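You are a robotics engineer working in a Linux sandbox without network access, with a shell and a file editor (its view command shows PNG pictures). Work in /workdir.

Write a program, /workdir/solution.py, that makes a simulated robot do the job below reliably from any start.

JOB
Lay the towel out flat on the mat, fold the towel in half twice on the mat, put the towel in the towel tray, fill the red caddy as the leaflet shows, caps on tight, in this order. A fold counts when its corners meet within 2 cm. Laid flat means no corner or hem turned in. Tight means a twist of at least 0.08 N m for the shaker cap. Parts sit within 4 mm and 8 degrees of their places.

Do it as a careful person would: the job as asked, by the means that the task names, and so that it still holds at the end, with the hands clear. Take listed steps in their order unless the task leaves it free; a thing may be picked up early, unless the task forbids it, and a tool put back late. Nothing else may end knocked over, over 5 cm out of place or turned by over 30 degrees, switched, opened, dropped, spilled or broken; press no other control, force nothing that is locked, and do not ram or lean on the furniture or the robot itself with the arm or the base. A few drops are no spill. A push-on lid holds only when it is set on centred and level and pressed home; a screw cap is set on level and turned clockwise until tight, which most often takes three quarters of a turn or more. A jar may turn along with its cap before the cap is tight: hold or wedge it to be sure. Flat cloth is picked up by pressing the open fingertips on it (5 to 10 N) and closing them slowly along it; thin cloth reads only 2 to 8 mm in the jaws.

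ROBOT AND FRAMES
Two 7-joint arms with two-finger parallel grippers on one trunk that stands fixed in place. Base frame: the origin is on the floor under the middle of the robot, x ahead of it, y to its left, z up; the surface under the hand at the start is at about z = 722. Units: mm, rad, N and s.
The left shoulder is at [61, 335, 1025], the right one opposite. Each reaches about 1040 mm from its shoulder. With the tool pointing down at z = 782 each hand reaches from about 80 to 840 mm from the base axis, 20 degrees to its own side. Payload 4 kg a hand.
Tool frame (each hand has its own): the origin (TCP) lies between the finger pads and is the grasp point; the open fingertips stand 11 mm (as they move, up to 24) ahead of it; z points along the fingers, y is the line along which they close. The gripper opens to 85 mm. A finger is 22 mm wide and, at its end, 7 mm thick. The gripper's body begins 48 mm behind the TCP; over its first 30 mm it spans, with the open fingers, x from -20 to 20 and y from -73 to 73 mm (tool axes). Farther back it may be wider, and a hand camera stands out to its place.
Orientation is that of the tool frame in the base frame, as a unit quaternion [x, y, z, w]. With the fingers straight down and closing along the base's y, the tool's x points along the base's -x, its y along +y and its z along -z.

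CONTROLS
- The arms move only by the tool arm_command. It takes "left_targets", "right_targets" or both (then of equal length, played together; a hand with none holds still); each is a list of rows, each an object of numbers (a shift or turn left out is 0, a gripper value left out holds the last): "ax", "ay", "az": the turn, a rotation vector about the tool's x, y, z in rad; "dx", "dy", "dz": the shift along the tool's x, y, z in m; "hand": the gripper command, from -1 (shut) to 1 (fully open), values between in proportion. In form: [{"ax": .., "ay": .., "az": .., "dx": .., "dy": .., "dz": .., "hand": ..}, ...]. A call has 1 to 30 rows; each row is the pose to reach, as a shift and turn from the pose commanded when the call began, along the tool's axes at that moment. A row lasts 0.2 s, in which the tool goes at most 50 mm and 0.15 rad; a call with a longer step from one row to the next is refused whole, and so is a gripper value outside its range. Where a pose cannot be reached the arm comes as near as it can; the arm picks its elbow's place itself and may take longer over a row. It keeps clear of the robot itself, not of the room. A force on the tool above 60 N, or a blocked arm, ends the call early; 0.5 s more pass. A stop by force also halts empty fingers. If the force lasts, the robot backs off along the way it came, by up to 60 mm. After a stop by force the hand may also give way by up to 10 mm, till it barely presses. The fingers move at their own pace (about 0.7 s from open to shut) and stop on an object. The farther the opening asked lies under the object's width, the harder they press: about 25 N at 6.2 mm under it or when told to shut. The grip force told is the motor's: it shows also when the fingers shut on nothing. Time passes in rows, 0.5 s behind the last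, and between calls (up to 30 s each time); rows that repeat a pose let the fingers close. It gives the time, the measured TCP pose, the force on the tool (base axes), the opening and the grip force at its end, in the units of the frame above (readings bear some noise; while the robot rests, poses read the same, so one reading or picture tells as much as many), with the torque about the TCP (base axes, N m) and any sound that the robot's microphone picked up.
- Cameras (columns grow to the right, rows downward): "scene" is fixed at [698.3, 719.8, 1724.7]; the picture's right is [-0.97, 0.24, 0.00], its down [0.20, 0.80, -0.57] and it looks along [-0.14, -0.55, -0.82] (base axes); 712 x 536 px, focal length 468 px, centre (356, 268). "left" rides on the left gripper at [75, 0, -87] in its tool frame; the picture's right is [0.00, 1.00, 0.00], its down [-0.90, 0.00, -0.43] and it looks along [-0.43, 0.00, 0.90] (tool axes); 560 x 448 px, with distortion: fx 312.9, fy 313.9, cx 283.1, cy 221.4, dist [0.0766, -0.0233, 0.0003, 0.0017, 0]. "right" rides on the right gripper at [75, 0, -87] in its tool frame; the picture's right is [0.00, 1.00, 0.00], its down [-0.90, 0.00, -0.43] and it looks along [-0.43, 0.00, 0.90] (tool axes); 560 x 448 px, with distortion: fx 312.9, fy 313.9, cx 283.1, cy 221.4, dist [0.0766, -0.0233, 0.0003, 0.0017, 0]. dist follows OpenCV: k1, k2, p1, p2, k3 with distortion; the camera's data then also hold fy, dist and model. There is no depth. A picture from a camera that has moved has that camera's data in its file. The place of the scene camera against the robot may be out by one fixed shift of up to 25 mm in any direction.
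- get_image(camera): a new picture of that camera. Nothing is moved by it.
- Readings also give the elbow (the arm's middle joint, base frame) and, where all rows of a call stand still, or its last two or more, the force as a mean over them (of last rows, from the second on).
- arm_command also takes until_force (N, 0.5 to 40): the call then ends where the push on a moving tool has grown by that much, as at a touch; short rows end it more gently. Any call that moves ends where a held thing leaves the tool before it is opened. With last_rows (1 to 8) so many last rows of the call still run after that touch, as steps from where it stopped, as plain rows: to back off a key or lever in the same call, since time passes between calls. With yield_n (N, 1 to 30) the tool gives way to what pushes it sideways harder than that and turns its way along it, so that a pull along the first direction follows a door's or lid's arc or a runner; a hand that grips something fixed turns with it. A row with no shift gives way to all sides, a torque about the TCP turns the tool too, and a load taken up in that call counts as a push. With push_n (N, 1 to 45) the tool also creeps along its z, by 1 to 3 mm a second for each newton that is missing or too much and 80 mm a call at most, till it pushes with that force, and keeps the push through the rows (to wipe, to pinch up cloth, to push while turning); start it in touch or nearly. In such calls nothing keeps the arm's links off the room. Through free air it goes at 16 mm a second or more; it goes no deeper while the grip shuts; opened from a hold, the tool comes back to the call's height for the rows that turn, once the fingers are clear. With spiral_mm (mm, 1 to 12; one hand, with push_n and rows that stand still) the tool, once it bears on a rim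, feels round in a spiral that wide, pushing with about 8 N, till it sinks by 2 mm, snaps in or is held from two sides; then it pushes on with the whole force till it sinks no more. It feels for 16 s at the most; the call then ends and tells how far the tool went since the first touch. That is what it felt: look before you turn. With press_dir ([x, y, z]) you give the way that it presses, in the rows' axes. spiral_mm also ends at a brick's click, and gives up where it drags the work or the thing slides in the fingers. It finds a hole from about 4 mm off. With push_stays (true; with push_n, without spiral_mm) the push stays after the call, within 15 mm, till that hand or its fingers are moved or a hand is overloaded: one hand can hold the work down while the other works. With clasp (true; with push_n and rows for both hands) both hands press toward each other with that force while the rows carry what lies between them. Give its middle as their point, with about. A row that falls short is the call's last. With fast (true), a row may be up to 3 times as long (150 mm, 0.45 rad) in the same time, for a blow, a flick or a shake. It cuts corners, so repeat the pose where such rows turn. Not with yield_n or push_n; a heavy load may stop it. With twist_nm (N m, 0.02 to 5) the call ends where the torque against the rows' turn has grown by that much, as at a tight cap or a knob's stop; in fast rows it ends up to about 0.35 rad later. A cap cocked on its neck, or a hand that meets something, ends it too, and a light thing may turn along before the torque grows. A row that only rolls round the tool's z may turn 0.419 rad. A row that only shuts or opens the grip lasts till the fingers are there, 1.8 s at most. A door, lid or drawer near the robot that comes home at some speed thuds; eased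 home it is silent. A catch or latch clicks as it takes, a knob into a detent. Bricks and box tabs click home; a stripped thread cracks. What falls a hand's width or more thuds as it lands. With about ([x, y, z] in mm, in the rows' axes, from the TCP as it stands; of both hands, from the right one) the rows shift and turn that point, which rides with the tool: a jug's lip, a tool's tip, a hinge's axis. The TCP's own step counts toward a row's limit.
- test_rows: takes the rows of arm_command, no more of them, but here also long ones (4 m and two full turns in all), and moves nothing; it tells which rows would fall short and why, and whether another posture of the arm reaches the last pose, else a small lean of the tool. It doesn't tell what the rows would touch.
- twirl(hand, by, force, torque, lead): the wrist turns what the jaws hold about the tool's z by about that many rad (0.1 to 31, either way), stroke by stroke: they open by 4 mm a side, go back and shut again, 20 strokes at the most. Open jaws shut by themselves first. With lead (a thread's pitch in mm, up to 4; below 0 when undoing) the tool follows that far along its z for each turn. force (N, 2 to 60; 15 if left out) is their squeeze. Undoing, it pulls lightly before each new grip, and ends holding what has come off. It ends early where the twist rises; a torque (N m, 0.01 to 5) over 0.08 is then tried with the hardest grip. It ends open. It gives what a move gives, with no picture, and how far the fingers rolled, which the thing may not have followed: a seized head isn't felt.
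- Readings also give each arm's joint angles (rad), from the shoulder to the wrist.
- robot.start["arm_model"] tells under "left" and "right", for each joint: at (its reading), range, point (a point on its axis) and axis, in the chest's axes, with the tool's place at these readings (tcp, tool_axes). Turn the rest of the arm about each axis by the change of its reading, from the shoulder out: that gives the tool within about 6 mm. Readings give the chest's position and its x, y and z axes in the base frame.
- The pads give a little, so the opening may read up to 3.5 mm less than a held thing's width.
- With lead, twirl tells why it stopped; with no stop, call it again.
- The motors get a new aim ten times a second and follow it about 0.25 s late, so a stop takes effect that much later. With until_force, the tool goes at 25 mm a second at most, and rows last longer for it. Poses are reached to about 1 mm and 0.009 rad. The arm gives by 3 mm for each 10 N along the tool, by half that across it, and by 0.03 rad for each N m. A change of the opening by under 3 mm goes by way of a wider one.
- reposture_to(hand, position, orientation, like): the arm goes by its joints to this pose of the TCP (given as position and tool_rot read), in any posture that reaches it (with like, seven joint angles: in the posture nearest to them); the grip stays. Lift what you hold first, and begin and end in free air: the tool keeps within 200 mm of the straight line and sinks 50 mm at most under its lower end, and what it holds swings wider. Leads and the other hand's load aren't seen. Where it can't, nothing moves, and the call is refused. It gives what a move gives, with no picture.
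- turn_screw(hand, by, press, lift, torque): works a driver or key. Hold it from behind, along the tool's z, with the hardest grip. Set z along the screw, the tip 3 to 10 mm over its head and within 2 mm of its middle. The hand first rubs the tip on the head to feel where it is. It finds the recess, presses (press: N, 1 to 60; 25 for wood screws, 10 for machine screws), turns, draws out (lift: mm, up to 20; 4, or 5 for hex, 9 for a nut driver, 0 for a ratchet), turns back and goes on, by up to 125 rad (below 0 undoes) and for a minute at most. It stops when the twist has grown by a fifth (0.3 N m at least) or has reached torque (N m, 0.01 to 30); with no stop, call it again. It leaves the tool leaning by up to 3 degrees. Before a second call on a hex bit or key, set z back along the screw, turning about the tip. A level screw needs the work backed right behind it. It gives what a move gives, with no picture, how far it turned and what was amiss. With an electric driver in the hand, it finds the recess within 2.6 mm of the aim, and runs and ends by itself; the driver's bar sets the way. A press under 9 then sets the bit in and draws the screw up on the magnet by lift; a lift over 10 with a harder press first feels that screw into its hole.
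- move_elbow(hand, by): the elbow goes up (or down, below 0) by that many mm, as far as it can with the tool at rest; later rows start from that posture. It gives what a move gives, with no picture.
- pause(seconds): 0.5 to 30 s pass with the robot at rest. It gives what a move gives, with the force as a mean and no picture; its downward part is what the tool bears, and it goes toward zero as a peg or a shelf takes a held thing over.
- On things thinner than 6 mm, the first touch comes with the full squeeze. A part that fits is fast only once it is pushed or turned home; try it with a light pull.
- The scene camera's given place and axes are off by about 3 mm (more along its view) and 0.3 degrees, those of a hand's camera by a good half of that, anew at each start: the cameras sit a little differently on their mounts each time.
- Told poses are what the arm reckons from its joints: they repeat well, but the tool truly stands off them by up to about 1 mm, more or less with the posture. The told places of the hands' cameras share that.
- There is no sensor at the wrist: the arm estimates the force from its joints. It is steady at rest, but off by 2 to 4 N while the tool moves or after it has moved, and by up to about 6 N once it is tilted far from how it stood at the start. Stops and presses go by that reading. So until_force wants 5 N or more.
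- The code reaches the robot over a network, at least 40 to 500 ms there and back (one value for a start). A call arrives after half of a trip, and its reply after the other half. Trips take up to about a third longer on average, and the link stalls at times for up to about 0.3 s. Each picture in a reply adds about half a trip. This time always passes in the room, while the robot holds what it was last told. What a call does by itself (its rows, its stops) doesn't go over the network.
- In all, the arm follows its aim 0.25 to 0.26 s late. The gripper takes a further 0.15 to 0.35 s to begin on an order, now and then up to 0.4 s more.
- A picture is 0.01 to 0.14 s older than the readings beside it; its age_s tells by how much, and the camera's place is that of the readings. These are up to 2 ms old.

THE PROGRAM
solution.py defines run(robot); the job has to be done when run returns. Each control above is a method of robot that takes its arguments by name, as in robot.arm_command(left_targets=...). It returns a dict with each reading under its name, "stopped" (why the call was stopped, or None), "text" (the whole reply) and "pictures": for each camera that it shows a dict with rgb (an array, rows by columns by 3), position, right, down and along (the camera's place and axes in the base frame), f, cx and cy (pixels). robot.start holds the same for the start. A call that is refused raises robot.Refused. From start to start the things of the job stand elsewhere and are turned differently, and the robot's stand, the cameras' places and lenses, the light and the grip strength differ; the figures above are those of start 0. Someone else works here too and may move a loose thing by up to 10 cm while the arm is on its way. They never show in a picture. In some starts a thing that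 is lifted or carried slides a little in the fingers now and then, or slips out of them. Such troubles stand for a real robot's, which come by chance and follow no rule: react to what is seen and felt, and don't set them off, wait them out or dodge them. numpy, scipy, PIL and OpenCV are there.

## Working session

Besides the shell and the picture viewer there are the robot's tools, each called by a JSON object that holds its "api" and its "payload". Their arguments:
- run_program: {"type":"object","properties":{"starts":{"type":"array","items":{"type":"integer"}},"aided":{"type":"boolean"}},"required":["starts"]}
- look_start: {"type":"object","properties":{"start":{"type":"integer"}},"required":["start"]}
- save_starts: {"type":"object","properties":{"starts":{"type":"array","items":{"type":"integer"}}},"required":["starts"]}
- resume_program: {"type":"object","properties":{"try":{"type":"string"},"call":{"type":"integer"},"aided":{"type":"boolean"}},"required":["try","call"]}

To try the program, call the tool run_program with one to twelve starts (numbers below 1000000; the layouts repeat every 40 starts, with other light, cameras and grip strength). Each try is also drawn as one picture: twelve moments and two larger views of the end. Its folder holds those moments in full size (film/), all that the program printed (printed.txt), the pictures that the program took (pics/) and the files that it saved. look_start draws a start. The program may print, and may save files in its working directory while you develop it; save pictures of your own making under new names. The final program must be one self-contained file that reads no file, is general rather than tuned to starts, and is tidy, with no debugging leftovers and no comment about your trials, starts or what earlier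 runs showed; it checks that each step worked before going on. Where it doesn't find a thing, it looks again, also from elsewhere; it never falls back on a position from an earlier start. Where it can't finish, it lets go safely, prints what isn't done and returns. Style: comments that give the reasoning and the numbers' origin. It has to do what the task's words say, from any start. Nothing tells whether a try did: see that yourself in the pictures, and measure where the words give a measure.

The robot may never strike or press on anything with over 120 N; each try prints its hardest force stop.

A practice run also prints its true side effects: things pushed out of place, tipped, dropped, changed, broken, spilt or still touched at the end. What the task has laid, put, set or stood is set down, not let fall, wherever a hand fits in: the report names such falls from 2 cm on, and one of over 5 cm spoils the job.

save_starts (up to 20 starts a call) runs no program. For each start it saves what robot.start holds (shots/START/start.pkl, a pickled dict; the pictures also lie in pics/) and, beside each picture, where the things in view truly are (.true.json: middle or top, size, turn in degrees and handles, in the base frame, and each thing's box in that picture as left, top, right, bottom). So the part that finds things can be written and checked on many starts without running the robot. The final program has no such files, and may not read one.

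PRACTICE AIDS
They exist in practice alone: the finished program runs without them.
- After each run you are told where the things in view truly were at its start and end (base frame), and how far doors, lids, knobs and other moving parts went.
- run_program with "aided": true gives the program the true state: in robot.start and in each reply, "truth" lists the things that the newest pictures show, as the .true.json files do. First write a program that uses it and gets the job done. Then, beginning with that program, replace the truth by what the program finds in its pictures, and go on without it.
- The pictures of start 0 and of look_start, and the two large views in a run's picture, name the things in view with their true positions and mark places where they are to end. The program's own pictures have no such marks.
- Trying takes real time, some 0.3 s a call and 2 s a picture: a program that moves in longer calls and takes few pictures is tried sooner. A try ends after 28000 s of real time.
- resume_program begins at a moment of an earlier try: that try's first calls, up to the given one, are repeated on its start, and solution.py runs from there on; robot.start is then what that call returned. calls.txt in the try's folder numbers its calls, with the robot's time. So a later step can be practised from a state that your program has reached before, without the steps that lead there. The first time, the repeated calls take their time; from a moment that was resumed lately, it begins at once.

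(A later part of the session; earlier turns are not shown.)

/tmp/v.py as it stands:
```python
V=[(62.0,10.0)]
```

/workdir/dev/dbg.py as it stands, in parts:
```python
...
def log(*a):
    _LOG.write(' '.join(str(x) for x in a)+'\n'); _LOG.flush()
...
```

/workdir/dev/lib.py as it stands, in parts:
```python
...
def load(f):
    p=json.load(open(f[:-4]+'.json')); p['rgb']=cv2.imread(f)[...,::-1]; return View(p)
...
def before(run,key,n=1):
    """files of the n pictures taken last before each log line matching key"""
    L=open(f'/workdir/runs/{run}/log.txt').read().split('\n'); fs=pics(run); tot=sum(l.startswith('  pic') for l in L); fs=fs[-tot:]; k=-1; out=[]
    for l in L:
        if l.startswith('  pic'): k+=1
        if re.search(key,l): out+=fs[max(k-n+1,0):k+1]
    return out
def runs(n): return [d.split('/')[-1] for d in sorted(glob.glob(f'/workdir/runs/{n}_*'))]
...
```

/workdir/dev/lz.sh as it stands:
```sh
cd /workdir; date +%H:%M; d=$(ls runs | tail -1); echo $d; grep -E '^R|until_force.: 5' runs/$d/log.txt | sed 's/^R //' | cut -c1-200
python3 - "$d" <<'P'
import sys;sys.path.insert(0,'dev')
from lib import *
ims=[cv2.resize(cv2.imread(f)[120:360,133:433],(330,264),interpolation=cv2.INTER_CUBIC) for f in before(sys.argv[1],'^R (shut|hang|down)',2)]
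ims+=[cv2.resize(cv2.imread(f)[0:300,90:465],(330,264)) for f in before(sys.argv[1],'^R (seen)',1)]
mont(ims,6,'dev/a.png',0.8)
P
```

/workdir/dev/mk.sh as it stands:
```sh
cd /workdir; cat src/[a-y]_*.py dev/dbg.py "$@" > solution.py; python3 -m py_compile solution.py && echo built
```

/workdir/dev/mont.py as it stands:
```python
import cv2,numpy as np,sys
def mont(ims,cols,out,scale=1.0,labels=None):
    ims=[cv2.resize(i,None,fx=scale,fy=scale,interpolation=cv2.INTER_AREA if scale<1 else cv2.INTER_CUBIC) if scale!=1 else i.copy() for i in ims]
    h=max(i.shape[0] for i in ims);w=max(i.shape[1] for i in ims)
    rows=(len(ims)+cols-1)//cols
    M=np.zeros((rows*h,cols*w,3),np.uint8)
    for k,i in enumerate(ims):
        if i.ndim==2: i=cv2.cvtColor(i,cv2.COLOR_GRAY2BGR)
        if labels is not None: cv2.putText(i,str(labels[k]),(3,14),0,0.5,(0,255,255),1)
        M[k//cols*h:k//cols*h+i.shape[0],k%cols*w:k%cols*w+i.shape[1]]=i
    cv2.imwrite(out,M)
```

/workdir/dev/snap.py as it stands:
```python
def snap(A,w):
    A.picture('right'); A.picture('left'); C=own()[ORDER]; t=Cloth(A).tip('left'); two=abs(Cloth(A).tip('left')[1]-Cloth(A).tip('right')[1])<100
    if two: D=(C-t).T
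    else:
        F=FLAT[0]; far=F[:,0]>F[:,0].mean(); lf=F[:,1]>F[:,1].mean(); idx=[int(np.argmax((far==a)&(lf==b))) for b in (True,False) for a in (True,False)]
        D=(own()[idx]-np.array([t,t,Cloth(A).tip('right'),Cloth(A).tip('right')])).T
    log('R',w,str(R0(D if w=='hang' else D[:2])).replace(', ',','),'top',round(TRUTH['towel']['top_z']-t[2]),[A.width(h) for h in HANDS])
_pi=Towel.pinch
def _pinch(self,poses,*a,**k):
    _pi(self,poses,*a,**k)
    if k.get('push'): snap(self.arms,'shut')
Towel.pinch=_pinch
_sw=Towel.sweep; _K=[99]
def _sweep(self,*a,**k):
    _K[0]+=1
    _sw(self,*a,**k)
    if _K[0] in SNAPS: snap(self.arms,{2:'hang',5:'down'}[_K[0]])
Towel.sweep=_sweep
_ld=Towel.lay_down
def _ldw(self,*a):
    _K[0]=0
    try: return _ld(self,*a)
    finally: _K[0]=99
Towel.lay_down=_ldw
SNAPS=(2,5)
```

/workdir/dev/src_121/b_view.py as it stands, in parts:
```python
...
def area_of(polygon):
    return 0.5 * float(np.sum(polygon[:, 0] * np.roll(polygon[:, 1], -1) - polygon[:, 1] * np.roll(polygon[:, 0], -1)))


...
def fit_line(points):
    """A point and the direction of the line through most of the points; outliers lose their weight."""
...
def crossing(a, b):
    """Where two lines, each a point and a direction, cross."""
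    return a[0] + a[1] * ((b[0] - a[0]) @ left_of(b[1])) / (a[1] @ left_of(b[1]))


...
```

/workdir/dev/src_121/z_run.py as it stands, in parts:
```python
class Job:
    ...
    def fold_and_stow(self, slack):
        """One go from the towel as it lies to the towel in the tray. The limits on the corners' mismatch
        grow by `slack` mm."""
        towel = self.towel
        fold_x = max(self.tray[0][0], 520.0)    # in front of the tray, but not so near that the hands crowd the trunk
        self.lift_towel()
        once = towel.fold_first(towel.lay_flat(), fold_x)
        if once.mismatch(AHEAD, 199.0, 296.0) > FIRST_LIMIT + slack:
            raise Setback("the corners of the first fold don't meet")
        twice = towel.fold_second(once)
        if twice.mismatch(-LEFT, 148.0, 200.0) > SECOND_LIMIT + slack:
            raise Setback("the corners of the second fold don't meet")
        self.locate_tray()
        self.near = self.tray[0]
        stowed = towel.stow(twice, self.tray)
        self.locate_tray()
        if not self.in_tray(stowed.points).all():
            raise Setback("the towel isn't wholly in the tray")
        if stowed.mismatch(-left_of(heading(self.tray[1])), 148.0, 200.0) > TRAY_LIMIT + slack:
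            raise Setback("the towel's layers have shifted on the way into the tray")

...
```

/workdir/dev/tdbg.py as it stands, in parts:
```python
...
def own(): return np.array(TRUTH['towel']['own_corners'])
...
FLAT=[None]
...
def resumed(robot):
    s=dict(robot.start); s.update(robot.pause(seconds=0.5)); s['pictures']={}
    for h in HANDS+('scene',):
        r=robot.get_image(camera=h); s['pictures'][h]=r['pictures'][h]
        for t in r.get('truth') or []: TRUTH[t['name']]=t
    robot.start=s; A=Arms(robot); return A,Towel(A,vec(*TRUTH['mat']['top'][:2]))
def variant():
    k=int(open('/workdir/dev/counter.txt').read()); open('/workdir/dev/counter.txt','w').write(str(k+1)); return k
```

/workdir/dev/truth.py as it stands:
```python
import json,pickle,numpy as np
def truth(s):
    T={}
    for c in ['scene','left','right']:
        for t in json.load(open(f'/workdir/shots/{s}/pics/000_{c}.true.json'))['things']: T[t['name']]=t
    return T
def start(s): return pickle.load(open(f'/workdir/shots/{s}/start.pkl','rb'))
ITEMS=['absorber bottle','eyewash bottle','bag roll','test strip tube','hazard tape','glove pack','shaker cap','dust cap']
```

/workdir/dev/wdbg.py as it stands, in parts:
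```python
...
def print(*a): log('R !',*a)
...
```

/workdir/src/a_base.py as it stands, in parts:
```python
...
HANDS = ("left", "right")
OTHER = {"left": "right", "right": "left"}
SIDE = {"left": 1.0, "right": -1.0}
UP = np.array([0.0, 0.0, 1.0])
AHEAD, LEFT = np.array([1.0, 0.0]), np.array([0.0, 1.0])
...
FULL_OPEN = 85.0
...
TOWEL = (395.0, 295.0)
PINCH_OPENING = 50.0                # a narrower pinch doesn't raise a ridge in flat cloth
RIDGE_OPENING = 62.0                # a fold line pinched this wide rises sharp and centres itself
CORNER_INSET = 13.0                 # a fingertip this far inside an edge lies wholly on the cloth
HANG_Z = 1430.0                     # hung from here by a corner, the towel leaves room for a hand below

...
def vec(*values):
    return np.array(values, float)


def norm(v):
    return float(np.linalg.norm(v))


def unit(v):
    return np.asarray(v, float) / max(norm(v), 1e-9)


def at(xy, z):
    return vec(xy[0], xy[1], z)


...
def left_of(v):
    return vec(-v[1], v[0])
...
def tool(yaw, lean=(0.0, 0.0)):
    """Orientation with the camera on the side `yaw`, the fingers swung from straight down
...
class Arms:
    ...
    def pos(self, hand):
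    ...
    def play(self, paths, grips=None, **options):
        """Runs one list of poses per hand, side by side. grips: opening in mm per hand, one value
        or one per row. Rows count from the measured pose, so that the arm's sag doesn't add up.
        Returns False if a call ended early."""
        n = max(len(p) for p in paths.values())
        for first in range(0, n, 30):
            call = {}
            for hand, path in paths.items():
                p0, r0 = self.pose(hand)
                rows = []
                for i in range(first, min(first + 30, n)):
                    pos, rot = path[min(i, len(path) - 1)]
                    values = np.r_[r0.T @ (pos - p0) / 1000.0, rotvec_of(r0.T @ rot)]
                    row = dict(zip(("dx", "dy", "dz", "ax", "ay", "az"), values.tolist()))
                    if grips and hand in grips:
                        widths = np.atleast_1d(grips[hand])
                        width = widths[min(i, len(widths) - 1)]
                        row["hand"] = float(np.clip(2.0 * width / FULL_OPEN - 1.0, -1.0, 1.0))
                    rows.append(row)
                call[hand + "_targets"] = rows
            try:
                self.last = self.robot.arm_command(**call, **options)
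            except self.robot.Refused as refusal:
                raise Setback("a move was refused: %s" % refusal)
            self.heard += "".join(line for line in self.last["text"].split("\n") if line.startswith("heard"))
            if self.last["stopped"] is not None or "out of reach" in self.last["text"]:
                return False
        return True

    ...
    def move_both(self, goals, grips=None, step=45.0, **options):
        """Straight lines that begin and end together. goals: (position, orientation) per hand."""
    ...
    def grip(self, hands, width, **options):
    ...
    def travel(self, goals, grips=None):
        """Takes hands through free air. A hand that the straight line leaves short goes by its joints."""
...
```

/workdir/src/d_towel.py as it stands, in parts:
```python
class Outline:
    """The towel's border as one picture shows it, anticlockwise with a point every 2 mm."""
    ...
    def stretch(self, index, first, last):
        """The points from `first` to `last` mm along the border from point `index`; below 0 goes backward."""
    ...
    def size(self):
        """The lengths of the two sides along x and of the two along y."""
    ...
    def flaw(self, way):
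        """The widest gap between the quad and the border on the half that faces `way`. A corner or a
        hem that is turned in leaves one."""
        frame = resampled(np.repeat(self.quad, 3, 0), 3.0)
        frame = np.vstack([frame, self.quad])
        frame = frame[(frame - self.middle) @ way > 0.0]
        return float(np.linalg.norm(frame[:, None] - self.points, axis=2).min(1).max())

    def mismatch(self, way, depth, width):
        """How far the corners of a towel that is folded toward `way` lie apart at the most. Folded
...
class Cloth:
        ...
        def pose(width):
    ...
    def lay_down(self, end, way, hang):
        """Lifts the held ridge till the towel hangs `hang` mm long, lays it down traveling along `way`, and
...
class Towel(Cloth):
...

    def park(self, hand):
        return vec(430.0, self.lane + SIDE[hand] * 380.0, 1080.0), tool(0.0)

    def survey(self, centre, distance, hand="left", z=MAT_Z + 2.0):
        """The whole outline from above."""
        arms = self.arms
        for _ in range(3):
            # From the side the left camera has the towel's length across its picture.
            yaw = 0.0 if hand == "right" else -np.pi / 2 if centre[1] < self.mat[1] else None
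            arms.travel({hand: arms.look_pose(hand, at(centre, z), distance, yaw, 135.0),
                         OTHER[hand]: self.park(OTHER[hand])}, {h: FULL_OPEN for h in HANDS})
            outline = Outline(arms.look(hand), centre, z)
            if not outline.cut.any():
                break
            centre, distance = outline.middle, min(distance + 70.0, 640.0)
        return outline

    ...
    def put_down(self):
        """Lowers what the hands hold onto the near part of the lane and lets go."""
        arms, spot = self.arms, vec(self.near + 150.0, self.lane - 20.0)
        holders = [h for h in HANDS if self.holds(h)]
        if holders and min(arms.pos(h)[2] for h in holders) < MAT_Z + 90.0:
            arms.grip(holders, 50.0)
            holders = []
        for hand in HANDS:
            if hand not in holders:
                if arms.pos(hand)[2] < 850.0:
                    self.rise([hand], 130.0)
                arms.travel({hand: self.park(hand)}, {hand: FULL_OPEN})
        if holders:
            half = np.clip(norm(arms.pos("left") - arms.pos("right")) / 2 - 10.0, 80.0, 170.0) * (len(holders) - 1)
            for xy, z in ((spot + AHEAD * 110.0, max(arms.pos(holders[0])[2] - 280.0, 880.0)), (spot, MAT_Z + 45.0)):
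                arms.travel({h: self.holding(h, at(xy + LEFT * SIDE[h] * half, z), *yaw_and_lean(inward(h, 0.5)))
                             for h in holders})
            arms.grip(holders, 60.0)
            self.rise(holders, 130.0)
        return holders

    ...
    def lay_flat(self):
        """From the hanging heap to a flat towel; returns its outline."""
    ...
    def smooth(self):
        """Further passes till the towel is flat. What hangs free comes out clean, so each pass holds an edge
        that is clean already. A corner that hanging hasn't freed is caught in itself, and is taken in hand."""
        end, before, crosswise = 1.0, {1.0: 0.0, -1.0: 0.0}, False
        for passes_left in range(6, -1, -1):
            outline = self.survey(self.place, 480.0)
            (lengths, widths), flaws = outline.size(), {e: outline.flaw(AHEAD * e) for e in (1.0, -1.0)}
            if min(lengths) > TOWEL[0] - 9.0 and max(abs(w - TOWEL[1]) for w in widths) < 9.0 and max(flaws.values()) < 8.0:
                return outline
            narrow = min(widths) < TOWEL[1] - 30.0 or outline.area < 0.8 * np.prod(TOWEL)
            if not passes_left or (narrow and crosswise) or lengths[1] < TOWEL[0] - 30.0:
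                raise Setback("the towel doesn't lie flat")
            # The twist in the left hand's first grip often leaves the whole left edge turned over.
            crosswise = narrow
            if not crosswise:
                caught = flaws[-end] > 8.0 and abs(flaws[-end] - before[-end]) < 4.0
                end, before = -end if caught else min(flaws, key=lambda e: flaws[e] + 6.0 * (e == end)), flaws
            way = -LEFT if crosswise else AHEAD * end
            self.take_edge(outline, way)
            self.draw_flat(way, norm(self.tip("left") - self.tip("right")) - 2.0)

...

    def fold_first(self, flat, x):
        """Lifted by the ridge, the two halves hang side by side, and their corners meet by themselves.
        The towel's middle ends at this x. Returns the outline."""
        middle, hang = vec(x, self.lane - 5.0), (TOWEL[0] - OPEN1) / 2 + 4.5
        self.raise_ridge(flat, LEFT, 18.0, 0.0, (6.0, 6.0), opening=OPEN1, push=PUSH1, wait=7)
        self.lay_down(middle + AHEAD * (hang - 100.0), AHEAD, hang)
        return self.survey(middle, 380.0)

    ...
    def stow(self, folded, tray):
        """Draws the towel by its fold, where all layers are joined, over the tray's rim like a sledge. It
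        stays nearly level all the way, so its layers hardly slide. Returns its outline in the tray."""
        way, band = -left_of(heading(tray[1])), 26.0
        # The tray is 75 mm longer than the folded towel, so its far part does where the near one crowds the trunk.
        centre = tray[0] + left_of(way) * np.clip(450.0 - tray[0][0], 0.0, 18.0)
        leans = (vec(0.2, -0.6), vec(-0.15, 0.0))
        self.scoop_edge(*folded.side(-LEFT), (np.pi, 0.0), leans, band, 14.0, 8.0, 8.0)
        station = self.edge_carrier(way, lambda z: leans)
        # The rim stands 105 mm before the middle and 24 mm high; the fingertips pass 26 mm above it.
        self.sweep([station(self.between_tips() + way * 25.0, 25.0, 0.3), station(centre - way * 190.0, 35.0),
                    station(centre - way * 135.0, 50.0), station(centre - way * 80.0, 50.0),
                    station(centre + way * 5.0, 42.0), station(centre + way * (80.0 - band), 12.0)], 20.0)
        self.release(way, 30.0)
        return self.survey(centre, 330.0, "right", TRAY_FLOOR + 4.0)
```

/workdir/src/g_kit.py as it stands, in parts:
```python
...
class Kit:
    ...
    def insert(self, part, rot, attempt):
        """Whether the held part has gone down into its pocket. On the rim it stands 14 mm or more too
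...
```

```bash
cd /workdir; grep -h -B1 "^R FLAT" runs/130_start*/log.txt | grep "^F" | cut -c8-; python3 - <<'P'
import sys;sys.path.insert(0,'dev')
from lib import *
fs=before('130_start234','^R FLAT')+before('130_start201','^R FLAT')
ims=[cv2.resize(cv2.imread(f)[0:270,100:460],(720,540),interpolation=cv2.INTER_CUBIC) for f in fs]
mont(ims,2,'dev/a.png',1.0)
P
```

```text
[390, 396, 295, 290] [5, 4] 0.956 0.98 19 err [5, 6, 5, 11]
[388, 392, 291, 293] [4, 7] 0.947 0.99 15 err [8, 9, 7, 9]
[397, 388, 290, 290] [4, 7] 0.946 0.99 10 err [2, 1, 5, 2]
[393, 396, 290, 293] [4, 5] 0.957 0.99 7 err [1, 3, 2, 5]
[388, 394, 288, 289] [5, 3] 0.941 0.97 12 err [4, 7, 7, 2]
[388, 392, 288, 286] [6, 6] 0.932 0.96 10 err [7, 1, 4, 4]
[396, 393, 289, 292] [4, 4] 0.953 0.98 10 err [4, 4, 3, 5]
[392, 391, 287, 292] [7, 6] 0.941 0.99 13 err [8, 3, 7, 4]
[388, 394, 288, 293] [7, 3] 0.949 0.99 8 err [9, 3, 2, 1]
[395, 395, 293, 291] [2, 3] 0.961 1.0 7 err [1, 2, 5, 4]
[390, 389, 288, 292] [4, 3] 0.942 0.98 9 err [3, 3, 5, 2]
[393, 396, 293, 291] [4, 3] 0.958 0.99 9 err [4, 2, 4, 3]
[393, 397, 293, 291] [5, 7] 0.957 1.0 11 err [3, 5, 2, 5]
[391, 397, 293, 290] [4, 7] 0.955 0.98 20 err [3, 13, 4, 3]
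[396, 394, 286, 294] [4, 6] 0.954 0.98 11 err [1, 5, 3, 5]
[393, 398, 290, 293] [7, 4] 0.959 0.99 12 err [1, 7, 2, 2]
[397, 397, 291, 293] [3, 3] 0.964 0.99 11 err [1, 3, 3, 4]
```

View /workdir/dev/a.png

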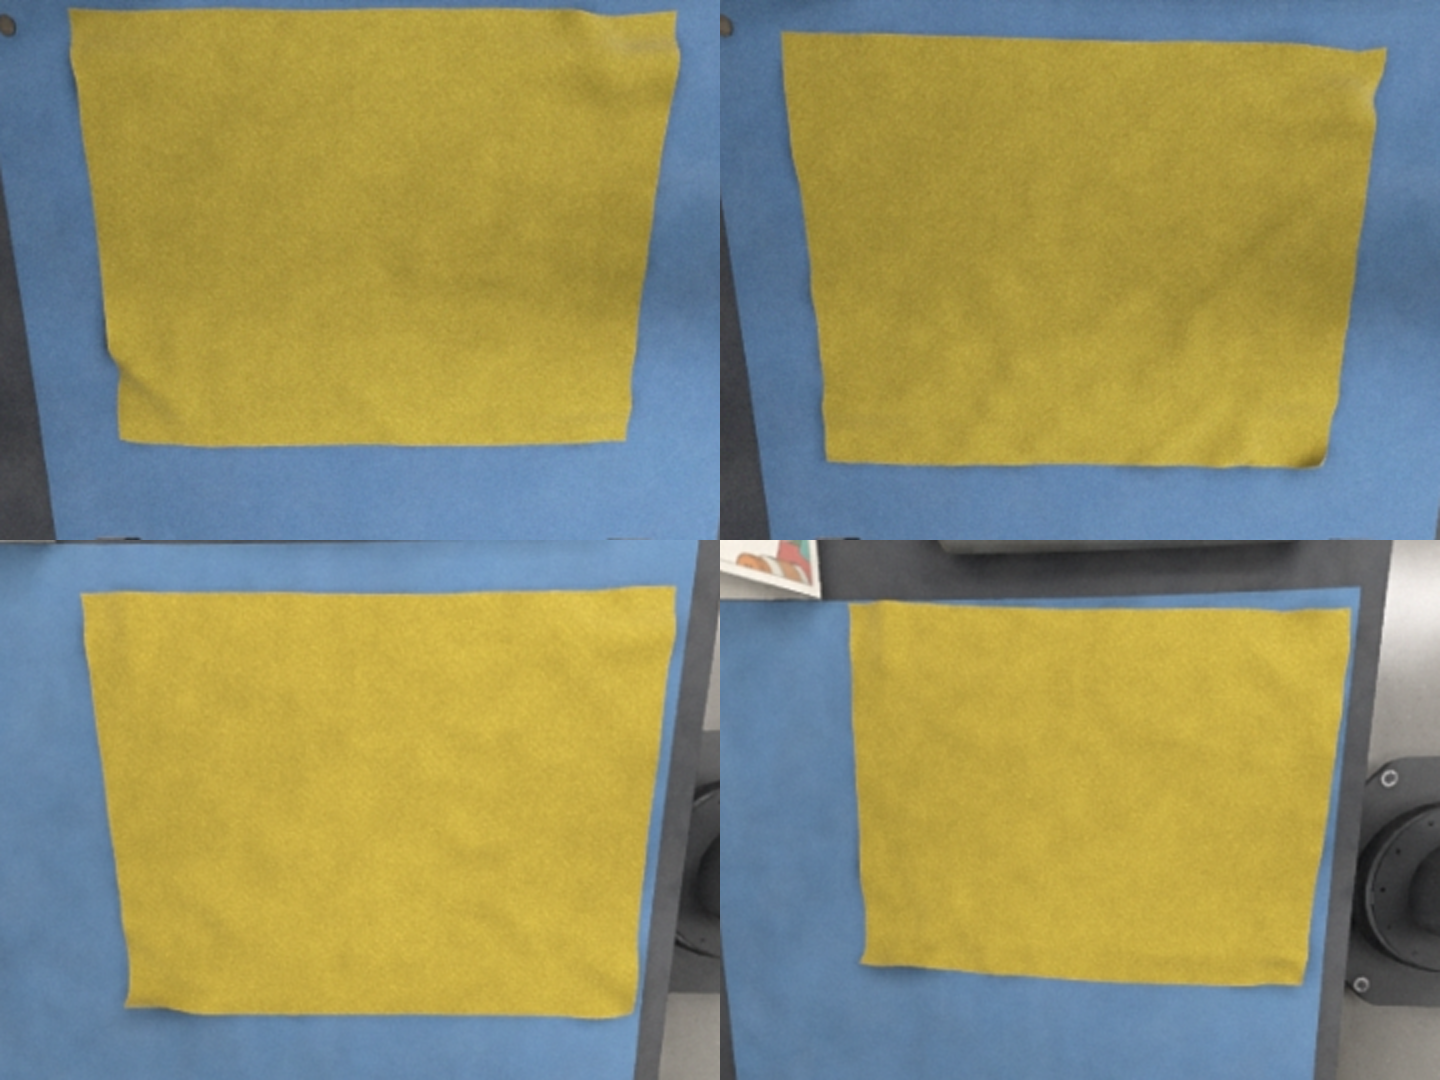

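```bash
cd /workdir; cat > /tmp/k.py <<'E'
import sys;sys.path.insert(0,'/workdir/dev')
from lib import *
rows=[]
for r in runs('130')+runs('121'):
    try: D=json.load(open(f'runs/{r}/outl.json'))
    except Exception: continue
    for d in D:
        if d['distance']!=480: continue
        o=Outline.__new__(Outline); o.points=np.array(d['points']); o.middle=o.points.mean(0); o.area=area_of(o.points)
        (L,W)=o.size(); fl=max(o.flaw(AHEAD),o.flaw(-AHEAD))
        if min(L)<383 or max(abs(w-295) for w in W)>12 or fl>10: continue
        C=np.array(d['own'])
        for m,q in zip(o.marks,o.quad):
            c=C[np.argmin(np.linalg.norm(C[:,:2]-q,axis=1))]
            a=fit_line(o.stretch(m,8.0,30.0)); b=fit_line(o.stretch(m,-8.0,-30.0)); x=crossing(a,b)
            gap=np.linalg.norm(o.points-x,axis=1).min()
            p=o.points; n=len(p); ang=[np.degrees(np.arccos(unit(p[(m+k)%n]-p[m])@unit(p[(m-k)%n]-p[m]))) for k in (4,7)]
            rows.append((round(c[2]-722),round(norm(c[:2]-o.points[m])),round(gap,1),round(ang[0]),round(ang[1]),round(np.linalg.norm(o.points-q,axis=1).min(),1),round(fl),r[:3]+r[9:],d['n']))
print(len(rows)); R=np.array([x[:6] for x in rows],float)
print(np.percentile(R,[5,50,80,90,95,98],axis=0).round(1))
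for x in sorted(rows,key=lambda x:-x[0]-x[1])[:16]: print(x)
print()
for x in sorted(rows,key=lambda x:-x[4])[:14]: print(x)
E
python3 /tmp/k.py
```

```text
188
[[  1.    1.    0.4  97.   91.4   0.7]
 [  1.    3.    1.5 107.  100.    3. ]
 [  5.    4.    2.5 113.  104.6   4.7]
 [  7.    5.    3.  118.  109.    6. ]
 [ 10.    6.    3.9 120.6 111.6   6.9]
 [ 14.3   6.3   4.9 128.3 115.3   7.5]]
(20, 6, np.float64(4.3), 133, 121, np.float64(6.7), 7, '130234', 78)
(20, 2, np.float64(0.8), 87, 85, np.float64(9.9), 10, '130201', 26)
(19, 3, np.float64(0.8), 89, 84, np.float64(5.3), 5, '130201', 27)
(14, 6, np.float64(2.6), 116, 111, np.float64(5.9), 8, '1212', 70)
(13, 6, np.float64(1.9), 94, 87, np.float64(1.7), 7, '130201', 66)
(15, 4, np.float64(2.1), 99, 93, np.float64(0.5), 8, '1212', 70)
(14, 4, np.float64(0.6), 96, 91, np.float64(1.6), 7, '12127', 71)
(11, 4, np.float64(2.1), 110, 101, np.float64(3.2), 5, '130217', 55)
(9, 5, np.float64(1.6), 100, 94, np.float64(1.1), 4, '12114', 89)
(2, 10, np.float64(1.2), 104, 98, np.float64(3.7), 7, '130201', 66)
(10, 2, np.float64(1.9), 100, 94, np.float64(0.9), 5, '1212', 45)
(10, 1, np.float64(2.2), 103, 93, np.float64(4.4), 5, '130220', 76)
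(10, 1, np.float64(2.1), 103, 95, np.float64(3.1), 4, '130220', 77)
(8, 3, np.float64(2.0), 113, 103, np.float64(3.0), 5, '12112', 53)
(9, 2, np.float64(1.0), 90, 84, np.float64(0.3), 6, '12115', 72)
(1, 9, np.float64(0.9), 103, 100, np.float64(3.8), 5, '130201', 27)

(-1, 4, np.float64(5.2), 149, 128, np.float64(7.0), 7, '130203', 65)
(20, 6, np.float64(4.3), 133, 121, np.float64(6.7), 7, '130234', 78)
(1, 3, np.float64(3.2), 131, 120, np.float64(2.6), 5, '130201', 27)
(1, 3, np.float64(3.9), 128, 116, np.float64(1.8), 5, '130239', 53)
(1, 3, np.float64(4.8), 129, 115, np.float64(3.8), 6, '12115', 95)
(1, 3, np.float64(2.0), 121, 114, np.float64(3.7), 6, '130238', 56)
(1, 3, np.float64(2.5), 120, 113, np.float64(6.1), 7, '130226', 50)
(1, 2, np.float64(3.8), 124, 113, np.float64(5.3), 6, '130238', 56)
(1, 3, np.float64(2.3), 120, 112, np.float64(7.3), 8, '130213', 64)
(1, 3, np.float64(1.8), 120, 112, np.float64(6.0), 8, '1212', 70)
(14, 6, np.float64(2.6), 116, 111, np.float64(5.9), 8, '1212', 70)
(1, 3, np.float64(2.4), 121, 110, np.float64(7.4), 7, '130201', 66)
(2, 4, np.float64(1.9), 116, 110, np.float64(3.8), 6, '130217', 72)
(1, 1, np.float64(3.1), 122, 110, np.float64(3.6), 5, '130239', 53)
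```

```bash
cd /workdir; for d in runs/130_*; do echo "== ${d#runs/130_start}"; grep -E "^(F flat|R FLAT|R ! |R STOW|> draw_flat)" $d/log.txt | sed -E 's/^> draw_flat \[([-0-9.]+), ([-0-9.]+)\].*/(\1,\2)/; s/^F flat //; s/ [0-9.]+ [0-9]+ err.*//; s/, /,/g; s/\.0//g; s/^R //; s/the //g' | tr '\n' ' ' | sed -E 's/(FLAT @[0-9]+|! [a-z'"'"' ]+(:[a-z0-9 ;]+)?)/\1\n/g'; echo; done | cut -c1-420
```

```text
== 201
(1,0) [385,395,253,193] [7,4] 0.723 (-0,-1) [388,396,295,293] [10,3] 0.959 (-1,-0) [390,396,295,290] [5,4] 0.956 FLAT @424
 [364,344,295,292] [11,5] 0.863 ! corners of first fold don't meet 
(1,0) [369,387,232,288] [22,10] 0.825 (-0,-1) [392,390,291,289] [3,33] 0.939 (1,0) [388,395,293,269] [7,23] 0.907 (1,0) ! left hand doesn't hold towel 
(1,0) [367,389,249,196] [11,3] 0.695 (-0,-1) [388,392,291,293] [4,7] 0.947 FLAT @1406
 [369,384,290,291] [4,8] 0.907 ! arms stopped short with towel 
! Not done: towel isn't folded in its tray; hazard tape isn't in its place; absorber bottle isn't in its place; eyewash bottle isn't in its place; bag roll isn't in its place; glove pack isn't in its place; test strip tube isn't in its place; shaker cap isn't in its place; dust cap isn't in its place 
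== 203
(1,0) [375,389,261,296] [26,4] 0.876 (-0,-1) [396,394,276,251] [8,9] 0.87 ! towel doesn't lie flat 
(1,0) [375,382,250,304] [13,10] 0.865 (-0,-1) [392,390,284,291] [6,15] 0.935 (1,0) [363,385,281,293] [3,10] 0.893 (1,0) [401,387,283,293] [3,7] 0.944 (-1,-0) [397,388,290,290] [4,7] 0.946 FLAT @1342
 STOWED @1624 ! Not done: hazard tape isn't in its place; absorber bottle isn't in its place; eyewash bottle isn't in its place; bag roll isn't in its place; glove pack isn't in its place; test strip tube isn't in its place; shaker cap isn't in its place; dust cap isn't in its place 
== 204
! fingers missed towel's lowest corner 
! towel's third corner isn't in view 
(1,0) [381,389,284,294] [8,2] 0.928 (-1,-0) [393,396,290,293] [4,5] 0.957 FLAT @1021
 STOWED @1284 ! arms stopped short with towel 
! Not done: hazard tape isn't in its place; absorber bottle isn't in its place; eyewash bottle isn't in its place; bag roll isn't in its place; glove pack isn't in its place; test strip tube isn't in its place; shaker cap isn't in its place; dust cap isn't in its place 
== 213
(1,0) [383,384,283,290] [6,28] 0.91 (1,0) [391,391,291,292] [4,25] 0.945 (-1,-0) [393,391,293,288] [5,21] 0.944 (1,0) [393,395,296,292] [4,20] 0.962 (-1,-0) [383,399,287,294] [10,21] 0.938 (1,0) [395,394,293,292] [7,22] 0.955 (-1,-0) [390,393,274,268] [19,10] 0.875 ! towel doesn't lie flat 
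(1,0) [390,379,290,288] [13,6] 0.922 (-1,-0) [396,386,288,286] [13,5] 0.929 (1,0) [391,394,292,289] [14,6] 0.945 (-1,-0) [383,395,293,285] [22,10] 0.921 (-1,-0) [393,393,296,287] [11,5] 0.949 (1,0) [393,390,289,294] [8,7] 0.947 (-1,-0) [387,393,295,284] [8,7] 0.939 ! towel doesn't lie flat 
! Not done: towel isn't folded in its tray; hazard tape isn't in its place; absorber bottle isn't in its place; eyewash bottle isn't in its place; bag roll isn't in its place; glove pack isn't in its place; test strip tube isn't in its place; shaker cap isn't in its place; dust cap isn't in its place 
== 217
(1,0) ! left hand doesn't hold towel 
(1,0) [449,172,225,449] [16,25] 0.459 ! towel doesn't lie flat 
(1,0) [364,386,279,296] [17,8] 0.897 (-1,-0) [388,394,288,289] [5,3] 0.941 FLAT @1142
 [367,375,293,286] [6,4] 0.895 [359,366,292,287] [8,5] 0.875 [345,366,294,285] [8,8] 0.856 ! fingers don't get a clean ridge 
(1,0) [390,369,266,295] [13,5] 0.887 (-1,-0) [388,392,288,286] [6,6] 0.932 FLAT @1664
 ! towel's layers have shifted on way into tray 
! Not done: towel isn't folded in its tray; hazard tape isn't in its place; absorber bottle isn't in its place; eyewash bottle isn't in its place; bag roll isn't in its place; glove pack isn't in its place; test strip tube isn't in its place; shaker cap isn't in its place; dust cap isn't in its place 
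== 220
(1,0) [458,165,208,458] [17,45] 0.408 ! towel doesn't lie flat 
(1,0) [380,381,286,288] [11,3] 0.907 (-1,-0) [385,392,290,288] [5,4] 0.933 (1,0) [396,393,289,292] [4,4] 0.953 FLAT @1171
 [364,379,296,279] [6,7] 0.889 [343,361,292,286] [6,5] 0.843 ! corners of first fold don't meet 
! Not done: towel isn't folded in its tray; hazard tape isn't in its place; absorber bottle isn't in its place; eyewash bottle isn't in its place; bag roll isn't in its place; glove pack isn't in its place; test strip tube isn't in its place; shaker cap isn't in its place; dust cap isn't in its place 
== 226
(1,0) [371,380,263,298] [7,6] 0.876 (-0,-1) [387,390,279,294] [5,21] 0.923 (1,0) [392,391,287,292] [7,6] 0.941 FLAT @690
 STOWED @1017 ! arms stopped short with towel 
(1,0) [361,385,278,291] [10,32] 0.873 (1,0) [377,396,285,292] [12,21] 0.929 (1,0) [388,394,288,293] [7,3] 0.949 FLAT @1591
 STOWED @1824 ! Not done: hazard tape isn't in its place; absorber bottle isn't in its place; eyewash bottle isn't in its place; bag roll isn't in its place; glove pack isn't in its place; test strip tube isn't in its place; shaker cap isn't in its place; dust cap isn't in its place 
== 230
(1,0) [384,392,292,292] [4,3] 0.944 (-1,-0) [395,395,293,291] [2,3] 0.961 FLAT @411
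 STOWED @709 (1,0) [390,389,288,292] [4,3] 0.942 FLAT @1106
 [369,376,290,291] [4,4] 0.902 [366,391,290,293] [5,6] 0.918 STOWED @1453 ! Not done: hazard tape isn't in its place; absorber bottle isn't in its place; eyewash bottle isn't in its place; bag roll isn't in its place; glove pack isn't in its place; test strip tube isn't in its place; shaker cap isn't in its place; dust cap isn't in its place 
== 231
(1,0) [385,386,292,291] [6,2] 0.938 (-1,-0) [393,396,293,291] [4,3] 0.958 FLAT @391
 [372,385,295,290] [5,6] 0.921 ! arms stopped short with towel 
! a move was refused: row 1 steps farther than a row can; nothing moved 
! hands didn't get to opposite corners 
! Not done: towel isn't folded in its tray; hazard tape isn't in its place; absorber bottle isn't in its place; eyewash bottle isn't in its place; bag roll isn't in its place; glove pack isn't in its place; test strip tube isn't in its place; shaker cap isn't in its place; dust cap isn't in its place 
== 234
(1,0) [377,392,281,298] [11,3] 0.921 (-1,-0) [393,397,293,291] [5,7] 0.957 FLAT @395
 [369,375,294,294] [7,7] 0.906 [345,376,296,293] [10,9] 0.877 ! corners of first fold don't meet 
! towel's third corner isn't in view 
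(1,0) [386,387,295,289] [8,21] 0.939 (1,0) [393,394,295,289] [4,20] 0.954 (-1,-0) [391,397,293,290] [4,7] 0.955 FLAT @1465
 [374,388,296,288] [5,7] 0.922 STOWED @1760 ! Not done: hazard tape isn't in its place; absorber bottle isn't in its place; eyewash bottle isn't in its place; bag roll isn't in its place; glove pack isn't in its place; test strip tube isn't in its place; shaker cap isn't in its place; dust cap isn't in its place 
== 238
(1,0) [396,383,315,222] [20,15] 0.851 (-0,-1) [360,409,307,205] [14,28] 0.804 ! towel doesn't lie flat 
(1,0) [345,390,245,188] [16,5] 0.662 (-0,-1) [390,386,292,282] [3,23] 0.912 (1,0) [396,394,286,294] [4,6] 0.954 FLAT @1122
 ! corners of second fold don't meet 
(1,0) [346,387,258,210] [14,4] 0.713 (-0,-1) [376,392,286,290] [13,8] 0.914 (-1,-0) [390,396,293,283] [2,5] 0.942 (1,0) [393,398,290,293] [7,4] 0.959 FLAT @1807
 [363,374,289,294] [6,5] 0.894 [364,371,285,295] [8,7] 0.888 STOWED @2146 ! Not done: hazard tape isn't in its place; absorber bottle isn't in its place; eyewash bottle isn't in its place; bag roll isn't in its place; glove pack isn't in its place; test strip tube isn't in its place; shaker cap isn't in its place; dust cap isn't in its place 
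== 239
(1,0) [386,384,280,295] [5,4] 0.923 (-1,-0) [399,371,277,296] [40,9] 0.897 (-1,-0) [397,368,279,290] [41,37] 0.871 ! towel's edge is turned in too far 
(1,0) [358,402,223,294] [20,9] 0.818 (-0,-1) [385,397,292,291] [5,5] 0.95 (-1,-0) [390,395,293,283] [3,4] 0.941 (1,0) [397,397,291,293] [3,3] 0.964 FLAT @1127
 ! corners of second fold don't meet 
(1,0) [362,298,278,248] [24,20] 0.711 ! towel doesn't lie flat 
! Not done: towel isn't folded in its tray; hazard tape isn't in its place; absorber bottle isn't in its place; eyewash bottle isn't in its place; bag roll isn't in its place; glove pack isn't in its place; test strip tube isn't in its place; shaker cap isn't in its place; dust cap isn't in its place 
```

```bash
cd /workdir; cp -r src dev/src_130; python3 - <<'P'
import re
def sub(f,a,b,n=1):
    s=open(f).read(); assert s.count(a)>=1,(f,a); open(f,'w').write(s.replace(a,b) if n==0 else s.replace(a,b,n))
sub('src/a_base.py','''        for first in range(0, n, 30):
''','''        # A call takes 30 rows. The next one repeats the last of them, since a loaded arm lags behind it.
        for first in range(0, max(n - 1, 1), 29):
''')
sub('src/d_towel.py','''    def park(self, hand):
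        return vec(430.0, self.lane + SIDE[hand] * 380.0, 1080.0), tool(0.0)
''','''    def park(self, hand, beside=None):
        """A pose out of the other hand's way, which works in the lane or at the point `beside`."""
        out = 0.0 if beside is None else np.clip(SIDE[hand] * (beside[1] - self.lane), 0.0, 260.0)
        return vec(430.0, self.lane + SIDE[hand] * (380.0 + out), 1080.0), tool(0.0)
''')
sub('src/d_towel.py','OTHER[hand]: self.park(OTHER[hand])}, {h: FULL_OPEN for h in HANDS})\n            outline','OTHER[hand]: self.park(OTHER[hand], centre)}, {h: FULL_OPEN for h in HANDS})\n            outline')
sub('src/d_towel.py','arms.travel({hand: self.park(hand)}, {hand: FULL_OPEN})\n        if holders','arms.travel({hand: self.park(hand, arms.pos(OTHER[hand]))}, {hand: FULL_OPEN})\n        if holders')
sub('src/d_towel.py','''        """The widest gap between the quad and the border on the half that faces `way`. A corner or a
        hem that is turned in leaves one."""''','''        """The widest gap between the quad and the border on the half that faces `way`. A corner or a
        hem that is turned in leaves one. A tip that stands up only looks blunt, and counts as a small gap."""''')
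sub('src/d_towel.py','''        return float(np.linalg.norm(frame[:, None] - self.points, axis=2).min(1).max())
''','''        gap = float(np.linalg.norm(frame[:, None] - self.points, axis=2).min(1).max())
        for mark in self.marks:
            tip, before, after = self.points[(mark + np.array([0, -7, 7])) % len(self.points)]
            if (tip - self.middle) @ way > 0.0 and unit(before - tip) @ unit(after - tip) < np.cos(np.radians(118.0)):
                gap = max(gap, FLAT_LIMIT + 1.0)
        return gap
''')
sub('src/d_towel.py','max(flaws.values()) < 8.0','max(flaws.values()) < FLAT_LIMIT')
sub('src/d_towel.py','flaws[-end] > 8.0 and','flaws[-end] > FLAT_LIMIT and')
sub('src/a_base.py','RIDGE_OPENING = 62.0                # a fold line pinched this wide rises sharp and centres itself\n','FLAT_LIMIT = 8.0                    # low waves draw a flat towel\'s border in by up to this much\n')
sub('src/z_run.py','''        fold_x = max(self.tray[0][0], 520.0)    # in front of the tray, but not so near that the hands crowd the trunk
''','')
sub('src/z_run.py','towel.fold_first(towel.lay_flat(), fold_x)','towel.fold_first(towel.lay_flat())')
sub('src/d_towel.py','def fold_first(self, flat, x):','def fold_first(self, flat):')
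sub('src/d_towel.py','''        The towel's middle ends at this x. Returns the outline."""
        middle, hang = vec(x, self''','''        Returns the outline."""
        middle, hang = vec(FOLD_X, self''')
sub('src/a_base.py','HANG_Z = 1430.0 ','FOLD_X = 518.0                      # folding nearer, the hands crowd the trunk; farther, the arms meet\nHANG_Z = 1430.0 ')
sub('src/d_towel.py','''        # The tray is 75 mm longer than the folded towel, so its far part does where the near one crowds the trunk.
        centre = tray[0] + left_of(way) * np.clip(450.0 - tray[0][0], 0.0, 18.0)''','''        # The tray is 75 mm longer than the folded towel, which takes the part that is nearest to it.
        centre = tray[0] + left_of(way) * np.clip(folded.middle[0] - tray[0][0], -18.0, 18.0)''')
P
for k in 231 234 201; do n=$(grep -n -m1 "^R w" runs/130_start$k/log.txt | cut -d: -f1); sed -n "$((n-6)),$((n))p" runs/130_start$k/log.txt | cut -c1-170; t=$(sed -n "$((n-1))p" runs/130_start$k/log.txt | sed -E 's/ *\[([0-9]+)\|.*/\1/'); awk -v t=$t '$2>t-22 && $2<t+2' runs/130_start$k/calls.txt | tr '\n' ';'; echo; done
```

```text
R FLAT @391
> raise_ridge Outline [0.0, 1.0] 18.0 0.0 [6.0, 6.0]
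  [205|396] n24 l [587,77,803]>[586,77,803] w44.4 F[2,0,2] r [594,-178,803]>[592,-179,802] w44.4 F[1,0,0]  
  [208|398] n9 l [587,77,758]>[588,78,758] w44.4 F[2,0,3] r [594,-178,758]>[595,-178,758] w44.4 F[-1,0,0] {'until_force': 14.0} 
  [209|399] n3 l [587,77,748]>[588,77,749] w44.4 F[3,0,3] r [594,-178,748]>[595,-178,748] w44.4 F[0,1,1]  
  [219|422] n15 l [587,77,749]>[589,76,748] w7.7 F[3,0,14] r [594,-178,748]>[596,-177,747] w2.4 F[-2,0,16] {'push_n': 15.0} 
R w [7.7, 2.4]
97 198.0 s arm_command;98 198.1 s get_image;99 199.3 s arm_command;100 199.4 s get_image;101 205.0 s arm_command;102 207.5 s arm_command;103 208.7 s arm_command;104 219.1 s arm_command;
R FLAT @395
> raise_ridge Outline [0.0, 1.0] 18.0 0.0 [6.0, 6.0]
  [238|400] n24 l [511,27,803]>[511,26,803] w44.0 F[0,0,2] r [512,-229,803]>[513,-229,802] w44.5 F[0,0,-1]  
  [241|402] n10 l [511,27,758]>[512,28,758] w44.0 F[0,0,1] r [512,-229,758]>[512,-229,758] w44.5 F[0,-2,1] {'until_force': 14.0} 
  [242|403] n2 l [511,27,748]>[511,28,748] w44.0 F[0,1,1] r [512,-229,748]>[511,-229,749] w44.5 F[-1,-2,1]  
  [252|425] n15 l [511,27,748]>[513,25,748] w8.0 F[-3,1,15] r [512,-229,749]>[513,-227,748] w7.2 F[-3,0,15] {'push_n': 15.0} 
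R w [8.0, 7.2]
115 232.3 s arm_command;116 232.5 s get_image;117 238.2 s arm_command;118 240.9 s arm_command;119 242.0 s arm_command;120 252.1 s arm_command;
R FLAT @424
> raise_ridge Outline [0.0, 1.0] 18.0 0.0 [6.0, 6.0]
  [234|428] n24 l [580,51,803]>[580,52,803] w44.4 F[0,0,0] r [583,-205,803]>[583,-206,802] w44.9 F[-1,0,0]  
  [238|431] n10 l [580,51,758]>[579,51,758] w44.4 F[0,-1,0] r [583,-205,758]>[583,-205,758] w44.9 F[-1,1,-1] {'until_force': 14.0} 
  [240|433] n2 l [580,51,748]>[580,52,748] w44.4 F[0,-1,0] r [583,-205,748]>[584,-206,748] w44.9 F[-1,0,-2]  
  [250|458] n15 l [580,51,748]>[582,49,748] w7.6 F[-2,0,15] r [583,-205,748]>[588,-204,749] w8.7 F[0,0,16] {'push_n': 15.0} 
R w [7.6, 8.7]
115 228.3 s arm_command;116 228.3 s get_image;117 233.9 s arm_command;118 235.8 s move_elbow;119 238.5 s arm_command;120 240.2 s arm_command;121 250.5 s arm_command;
```

```bash
cd /workdir; cat > dev/e57.py <<'E'
def body(robot):
    global SNAPS
    SNAPS=()
    op,push,wait,rows,on=V[variant()]
    A,T=resumed(robot); FLAT[0]=own(); log('R variant',op,push,wait,rows)
    poses={h:A.pose(h) for h in HANDS}
    if op!=44:
        A.move_both({h:(p+UP*12,r) for h,(p,r) in poses.items()},{h:op for h in HANDS}); A.grip(HANDS,op); A.move_both(poses,step=5.0)
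    widths=np.r_[[op]*wait,np.linspace(op,0.0,rows),0.0,0.0]
    A.play({h:[(at(p[:2],A.pos(h)[2]),r)]*len(widths) for h,(p,r) in poses.items()},{h:widths for h in HANDS},push_n=push)
    snap(A,'shut')
    if on:
        middle,hang=vec(FOLD_X,T.lane-5.0),(TOWEL[0]-op)/2+4.5
        SNAPS=(2,); T.lay_down(middle+AHEAD*(hang-100.0),AHEAD,hang); o=T.survey(middle,380.0); o.mismatch(AHEAD,199.0,296.0)
E
echo 0 > dev/counter.txt; echo "V=[(44,15.0,7,6,True),(38,22.0,7,6,False),(50,15.0,7,6,False),(44,25.0,7,12,False)]*3" > /tmp/v.py; bash dev/mk.sh dev/tdbg.py dev/snap.py dev/e57.py /tmp/v.py
```

```text
built
```

{"api": "resume_program", "payload": {"try": "130_start234", "call": 119, "aided": true}}

```text
start 234: the program ran to its end; ended at 256 s after 8 calls; force stops 0; side effects: sk cloth is still touched; picture: runs/131_start234/film.png
truly, at the start (base frame, mm): towel middle [653.0, 160.0, 739.0], its own corners [[610.0, 211.0, 723.0], [716.0, 216.0, 724.0], [755.0, 64.0, 730.0], [507.0, 99.0, 723.0]], 34% lying open; mat top [500.0, 5.0, 722.0], turned -90.0 degrees; spill kit caddy middle [303.0, 378.0, 736.0], turned -94.0 degrees; absorber bottle middle [447.0, 138.0, 759.0], turned 98.0 degrees; eyewash bottle middle [361.0, 552.0, 757.0], turned 25.0 degrees; bag roll middle [463.0, 272.0, 756.0], turned 108.0 degrees; test strip tube middle [421.0, 407.0, 750.0], turned -125.0 degrees; hazard tape middle [367.0, 207.0, 731.0], turned -58.0 degrees; glove pack middle [531.0, 308.0, 750.0], turned 32.0 degrees; shaker cap middle [603.0, 367.0, 727.0], turned -33.0 degrees; dust cap middle [691.0, 472.0, 730.0], turned 75.0 degrees; towel tray middle [410.0, -390.0, 735.0], turned -90.0 degrees
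truly, at the end (base frame, mm): towel middle [512.0, -101.0, 724.0], its own corners [[333.0, 43.0, 724.0], [337.0, -247.0, 723.0], [691.0, -249.0, 723.0], [692.0, 41.0, 724.0]], 92% lying open; mat top [500.0, 5.0, 722.0], turned -90.0 degrees; spill kit caddy middle [303.0, 378.0, 736.0], turned -94.0 degrees; absorber bottle middle [581.0, 535.0, 757.0], turned 158.0 degrees; eyewash bottle middle [361.0, 552.0, 757.0], turned 25.0 degrees; bag roll middle [463.0, 272.0, 756.0], turned 108.0 degrees; test strip tube middle [421.0, 407.0, 750.0], turned -125.0 degrees; hazard tape middle [367.0, 207.0, 731.0], turned -58.0 degrees; glove pack middle [531.0, 308.0, 750.0], turned 32.0 degrees; shaker cap middle [603.0, 367.0, 727.0], turned -33.0 degrees; dust cap middle [691.0, 472.0, 730.0], turned 75.0 degrees; towel tray middle [410.0, -390.0, 735.0], turned -90.0 degrees; leaflet middle [746.0, -418.0, 804.0], turned -89.0 degrees
```

```bash
cd /workdir; bash dev/lz.sh
```

```text
11:29
131_start234
variant 44 15.0 7 6
shut [[178,-179,178,-176],[16,19,-22,-20]] top 15 [8.0, 8.0]
EXC ^^^^^^^^^^^^^^^^^^^^^^^^^^^^^^^^^^^^^^^^^^^^^^^^^^^^^^^^|  File "solution.py", line 2019, in _sweep|    _sw(self,*a,**k)|    ~~~^^^^^^^^^^^^^|  File "solution.py", line 726, in sweep|    raise Set
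```

View /workdir/dev/a.png

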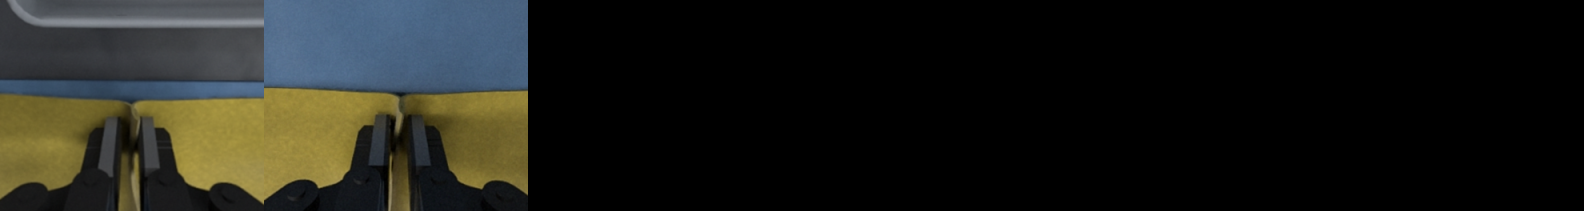

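```bash
cd /workdir; tail -8 runs/131_start234/log.txt | cut -c1-420; python3 - <<'P'
import sys;sys.path.insert(0,'dev')
from lib import *
ims=[cv2.resize(cv2.imread(f)[200:340,213:353],(560,560),interpolation=cv2.INTER_CUBIC) for f in before('131_start234','^R shut',2)]
mont(ims,2,'dev/a.png',1.0)
P
```

```text
R variant 44 15.0 7 6
  [254|342] n15 l [511,27,748]>[513,25,748] w8.0 F[-2,1,15] r [512,-229,749]>[513,-228,748] w8.0 F[-4,0,15] {'push_n': 15.0} 
  pic 1 right T [[334,44,724],[337,-248,723],[691,-250,723],[691,41,724]] 0.92 739.0
  pic 2 left T [[334,44,724],[337,-248,723],[691,-250,723],[691,41,724]] 0.92 739.0
R shut [[178,-179,178,-176],[16,19,-22,-20]] top 15 [8.0, 8.0]
> lay_down [598.0, -92.5] [1.0, 0.0] 180.0
  [256|348] n3 l [513,27,778]>[512,29,760] w0.0 F[0,1,3] r [513,-230,778]>[512,-230,761] w1.2 F[-1,0,0]  ['stopped in row 3 (left hand): the held thing left the tool; the commanded pose is now the measured one']
R EXC ^^^^^^^^^^^^^^^^^^^^^^^^^^^^^^^^^^^^^^^^^^^^^^^^^^^^^^^^|  File "solution.py", line 2019, in _sweep|    _sw(self,*a,**k)|    ~~~^^^^^^^^^^^^^|  File "solution.py", line 726, in sweep|    raise Setback("the arms stopped short with the towel")|<run_path>.Setback: the arms stopped short with the towel|
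```

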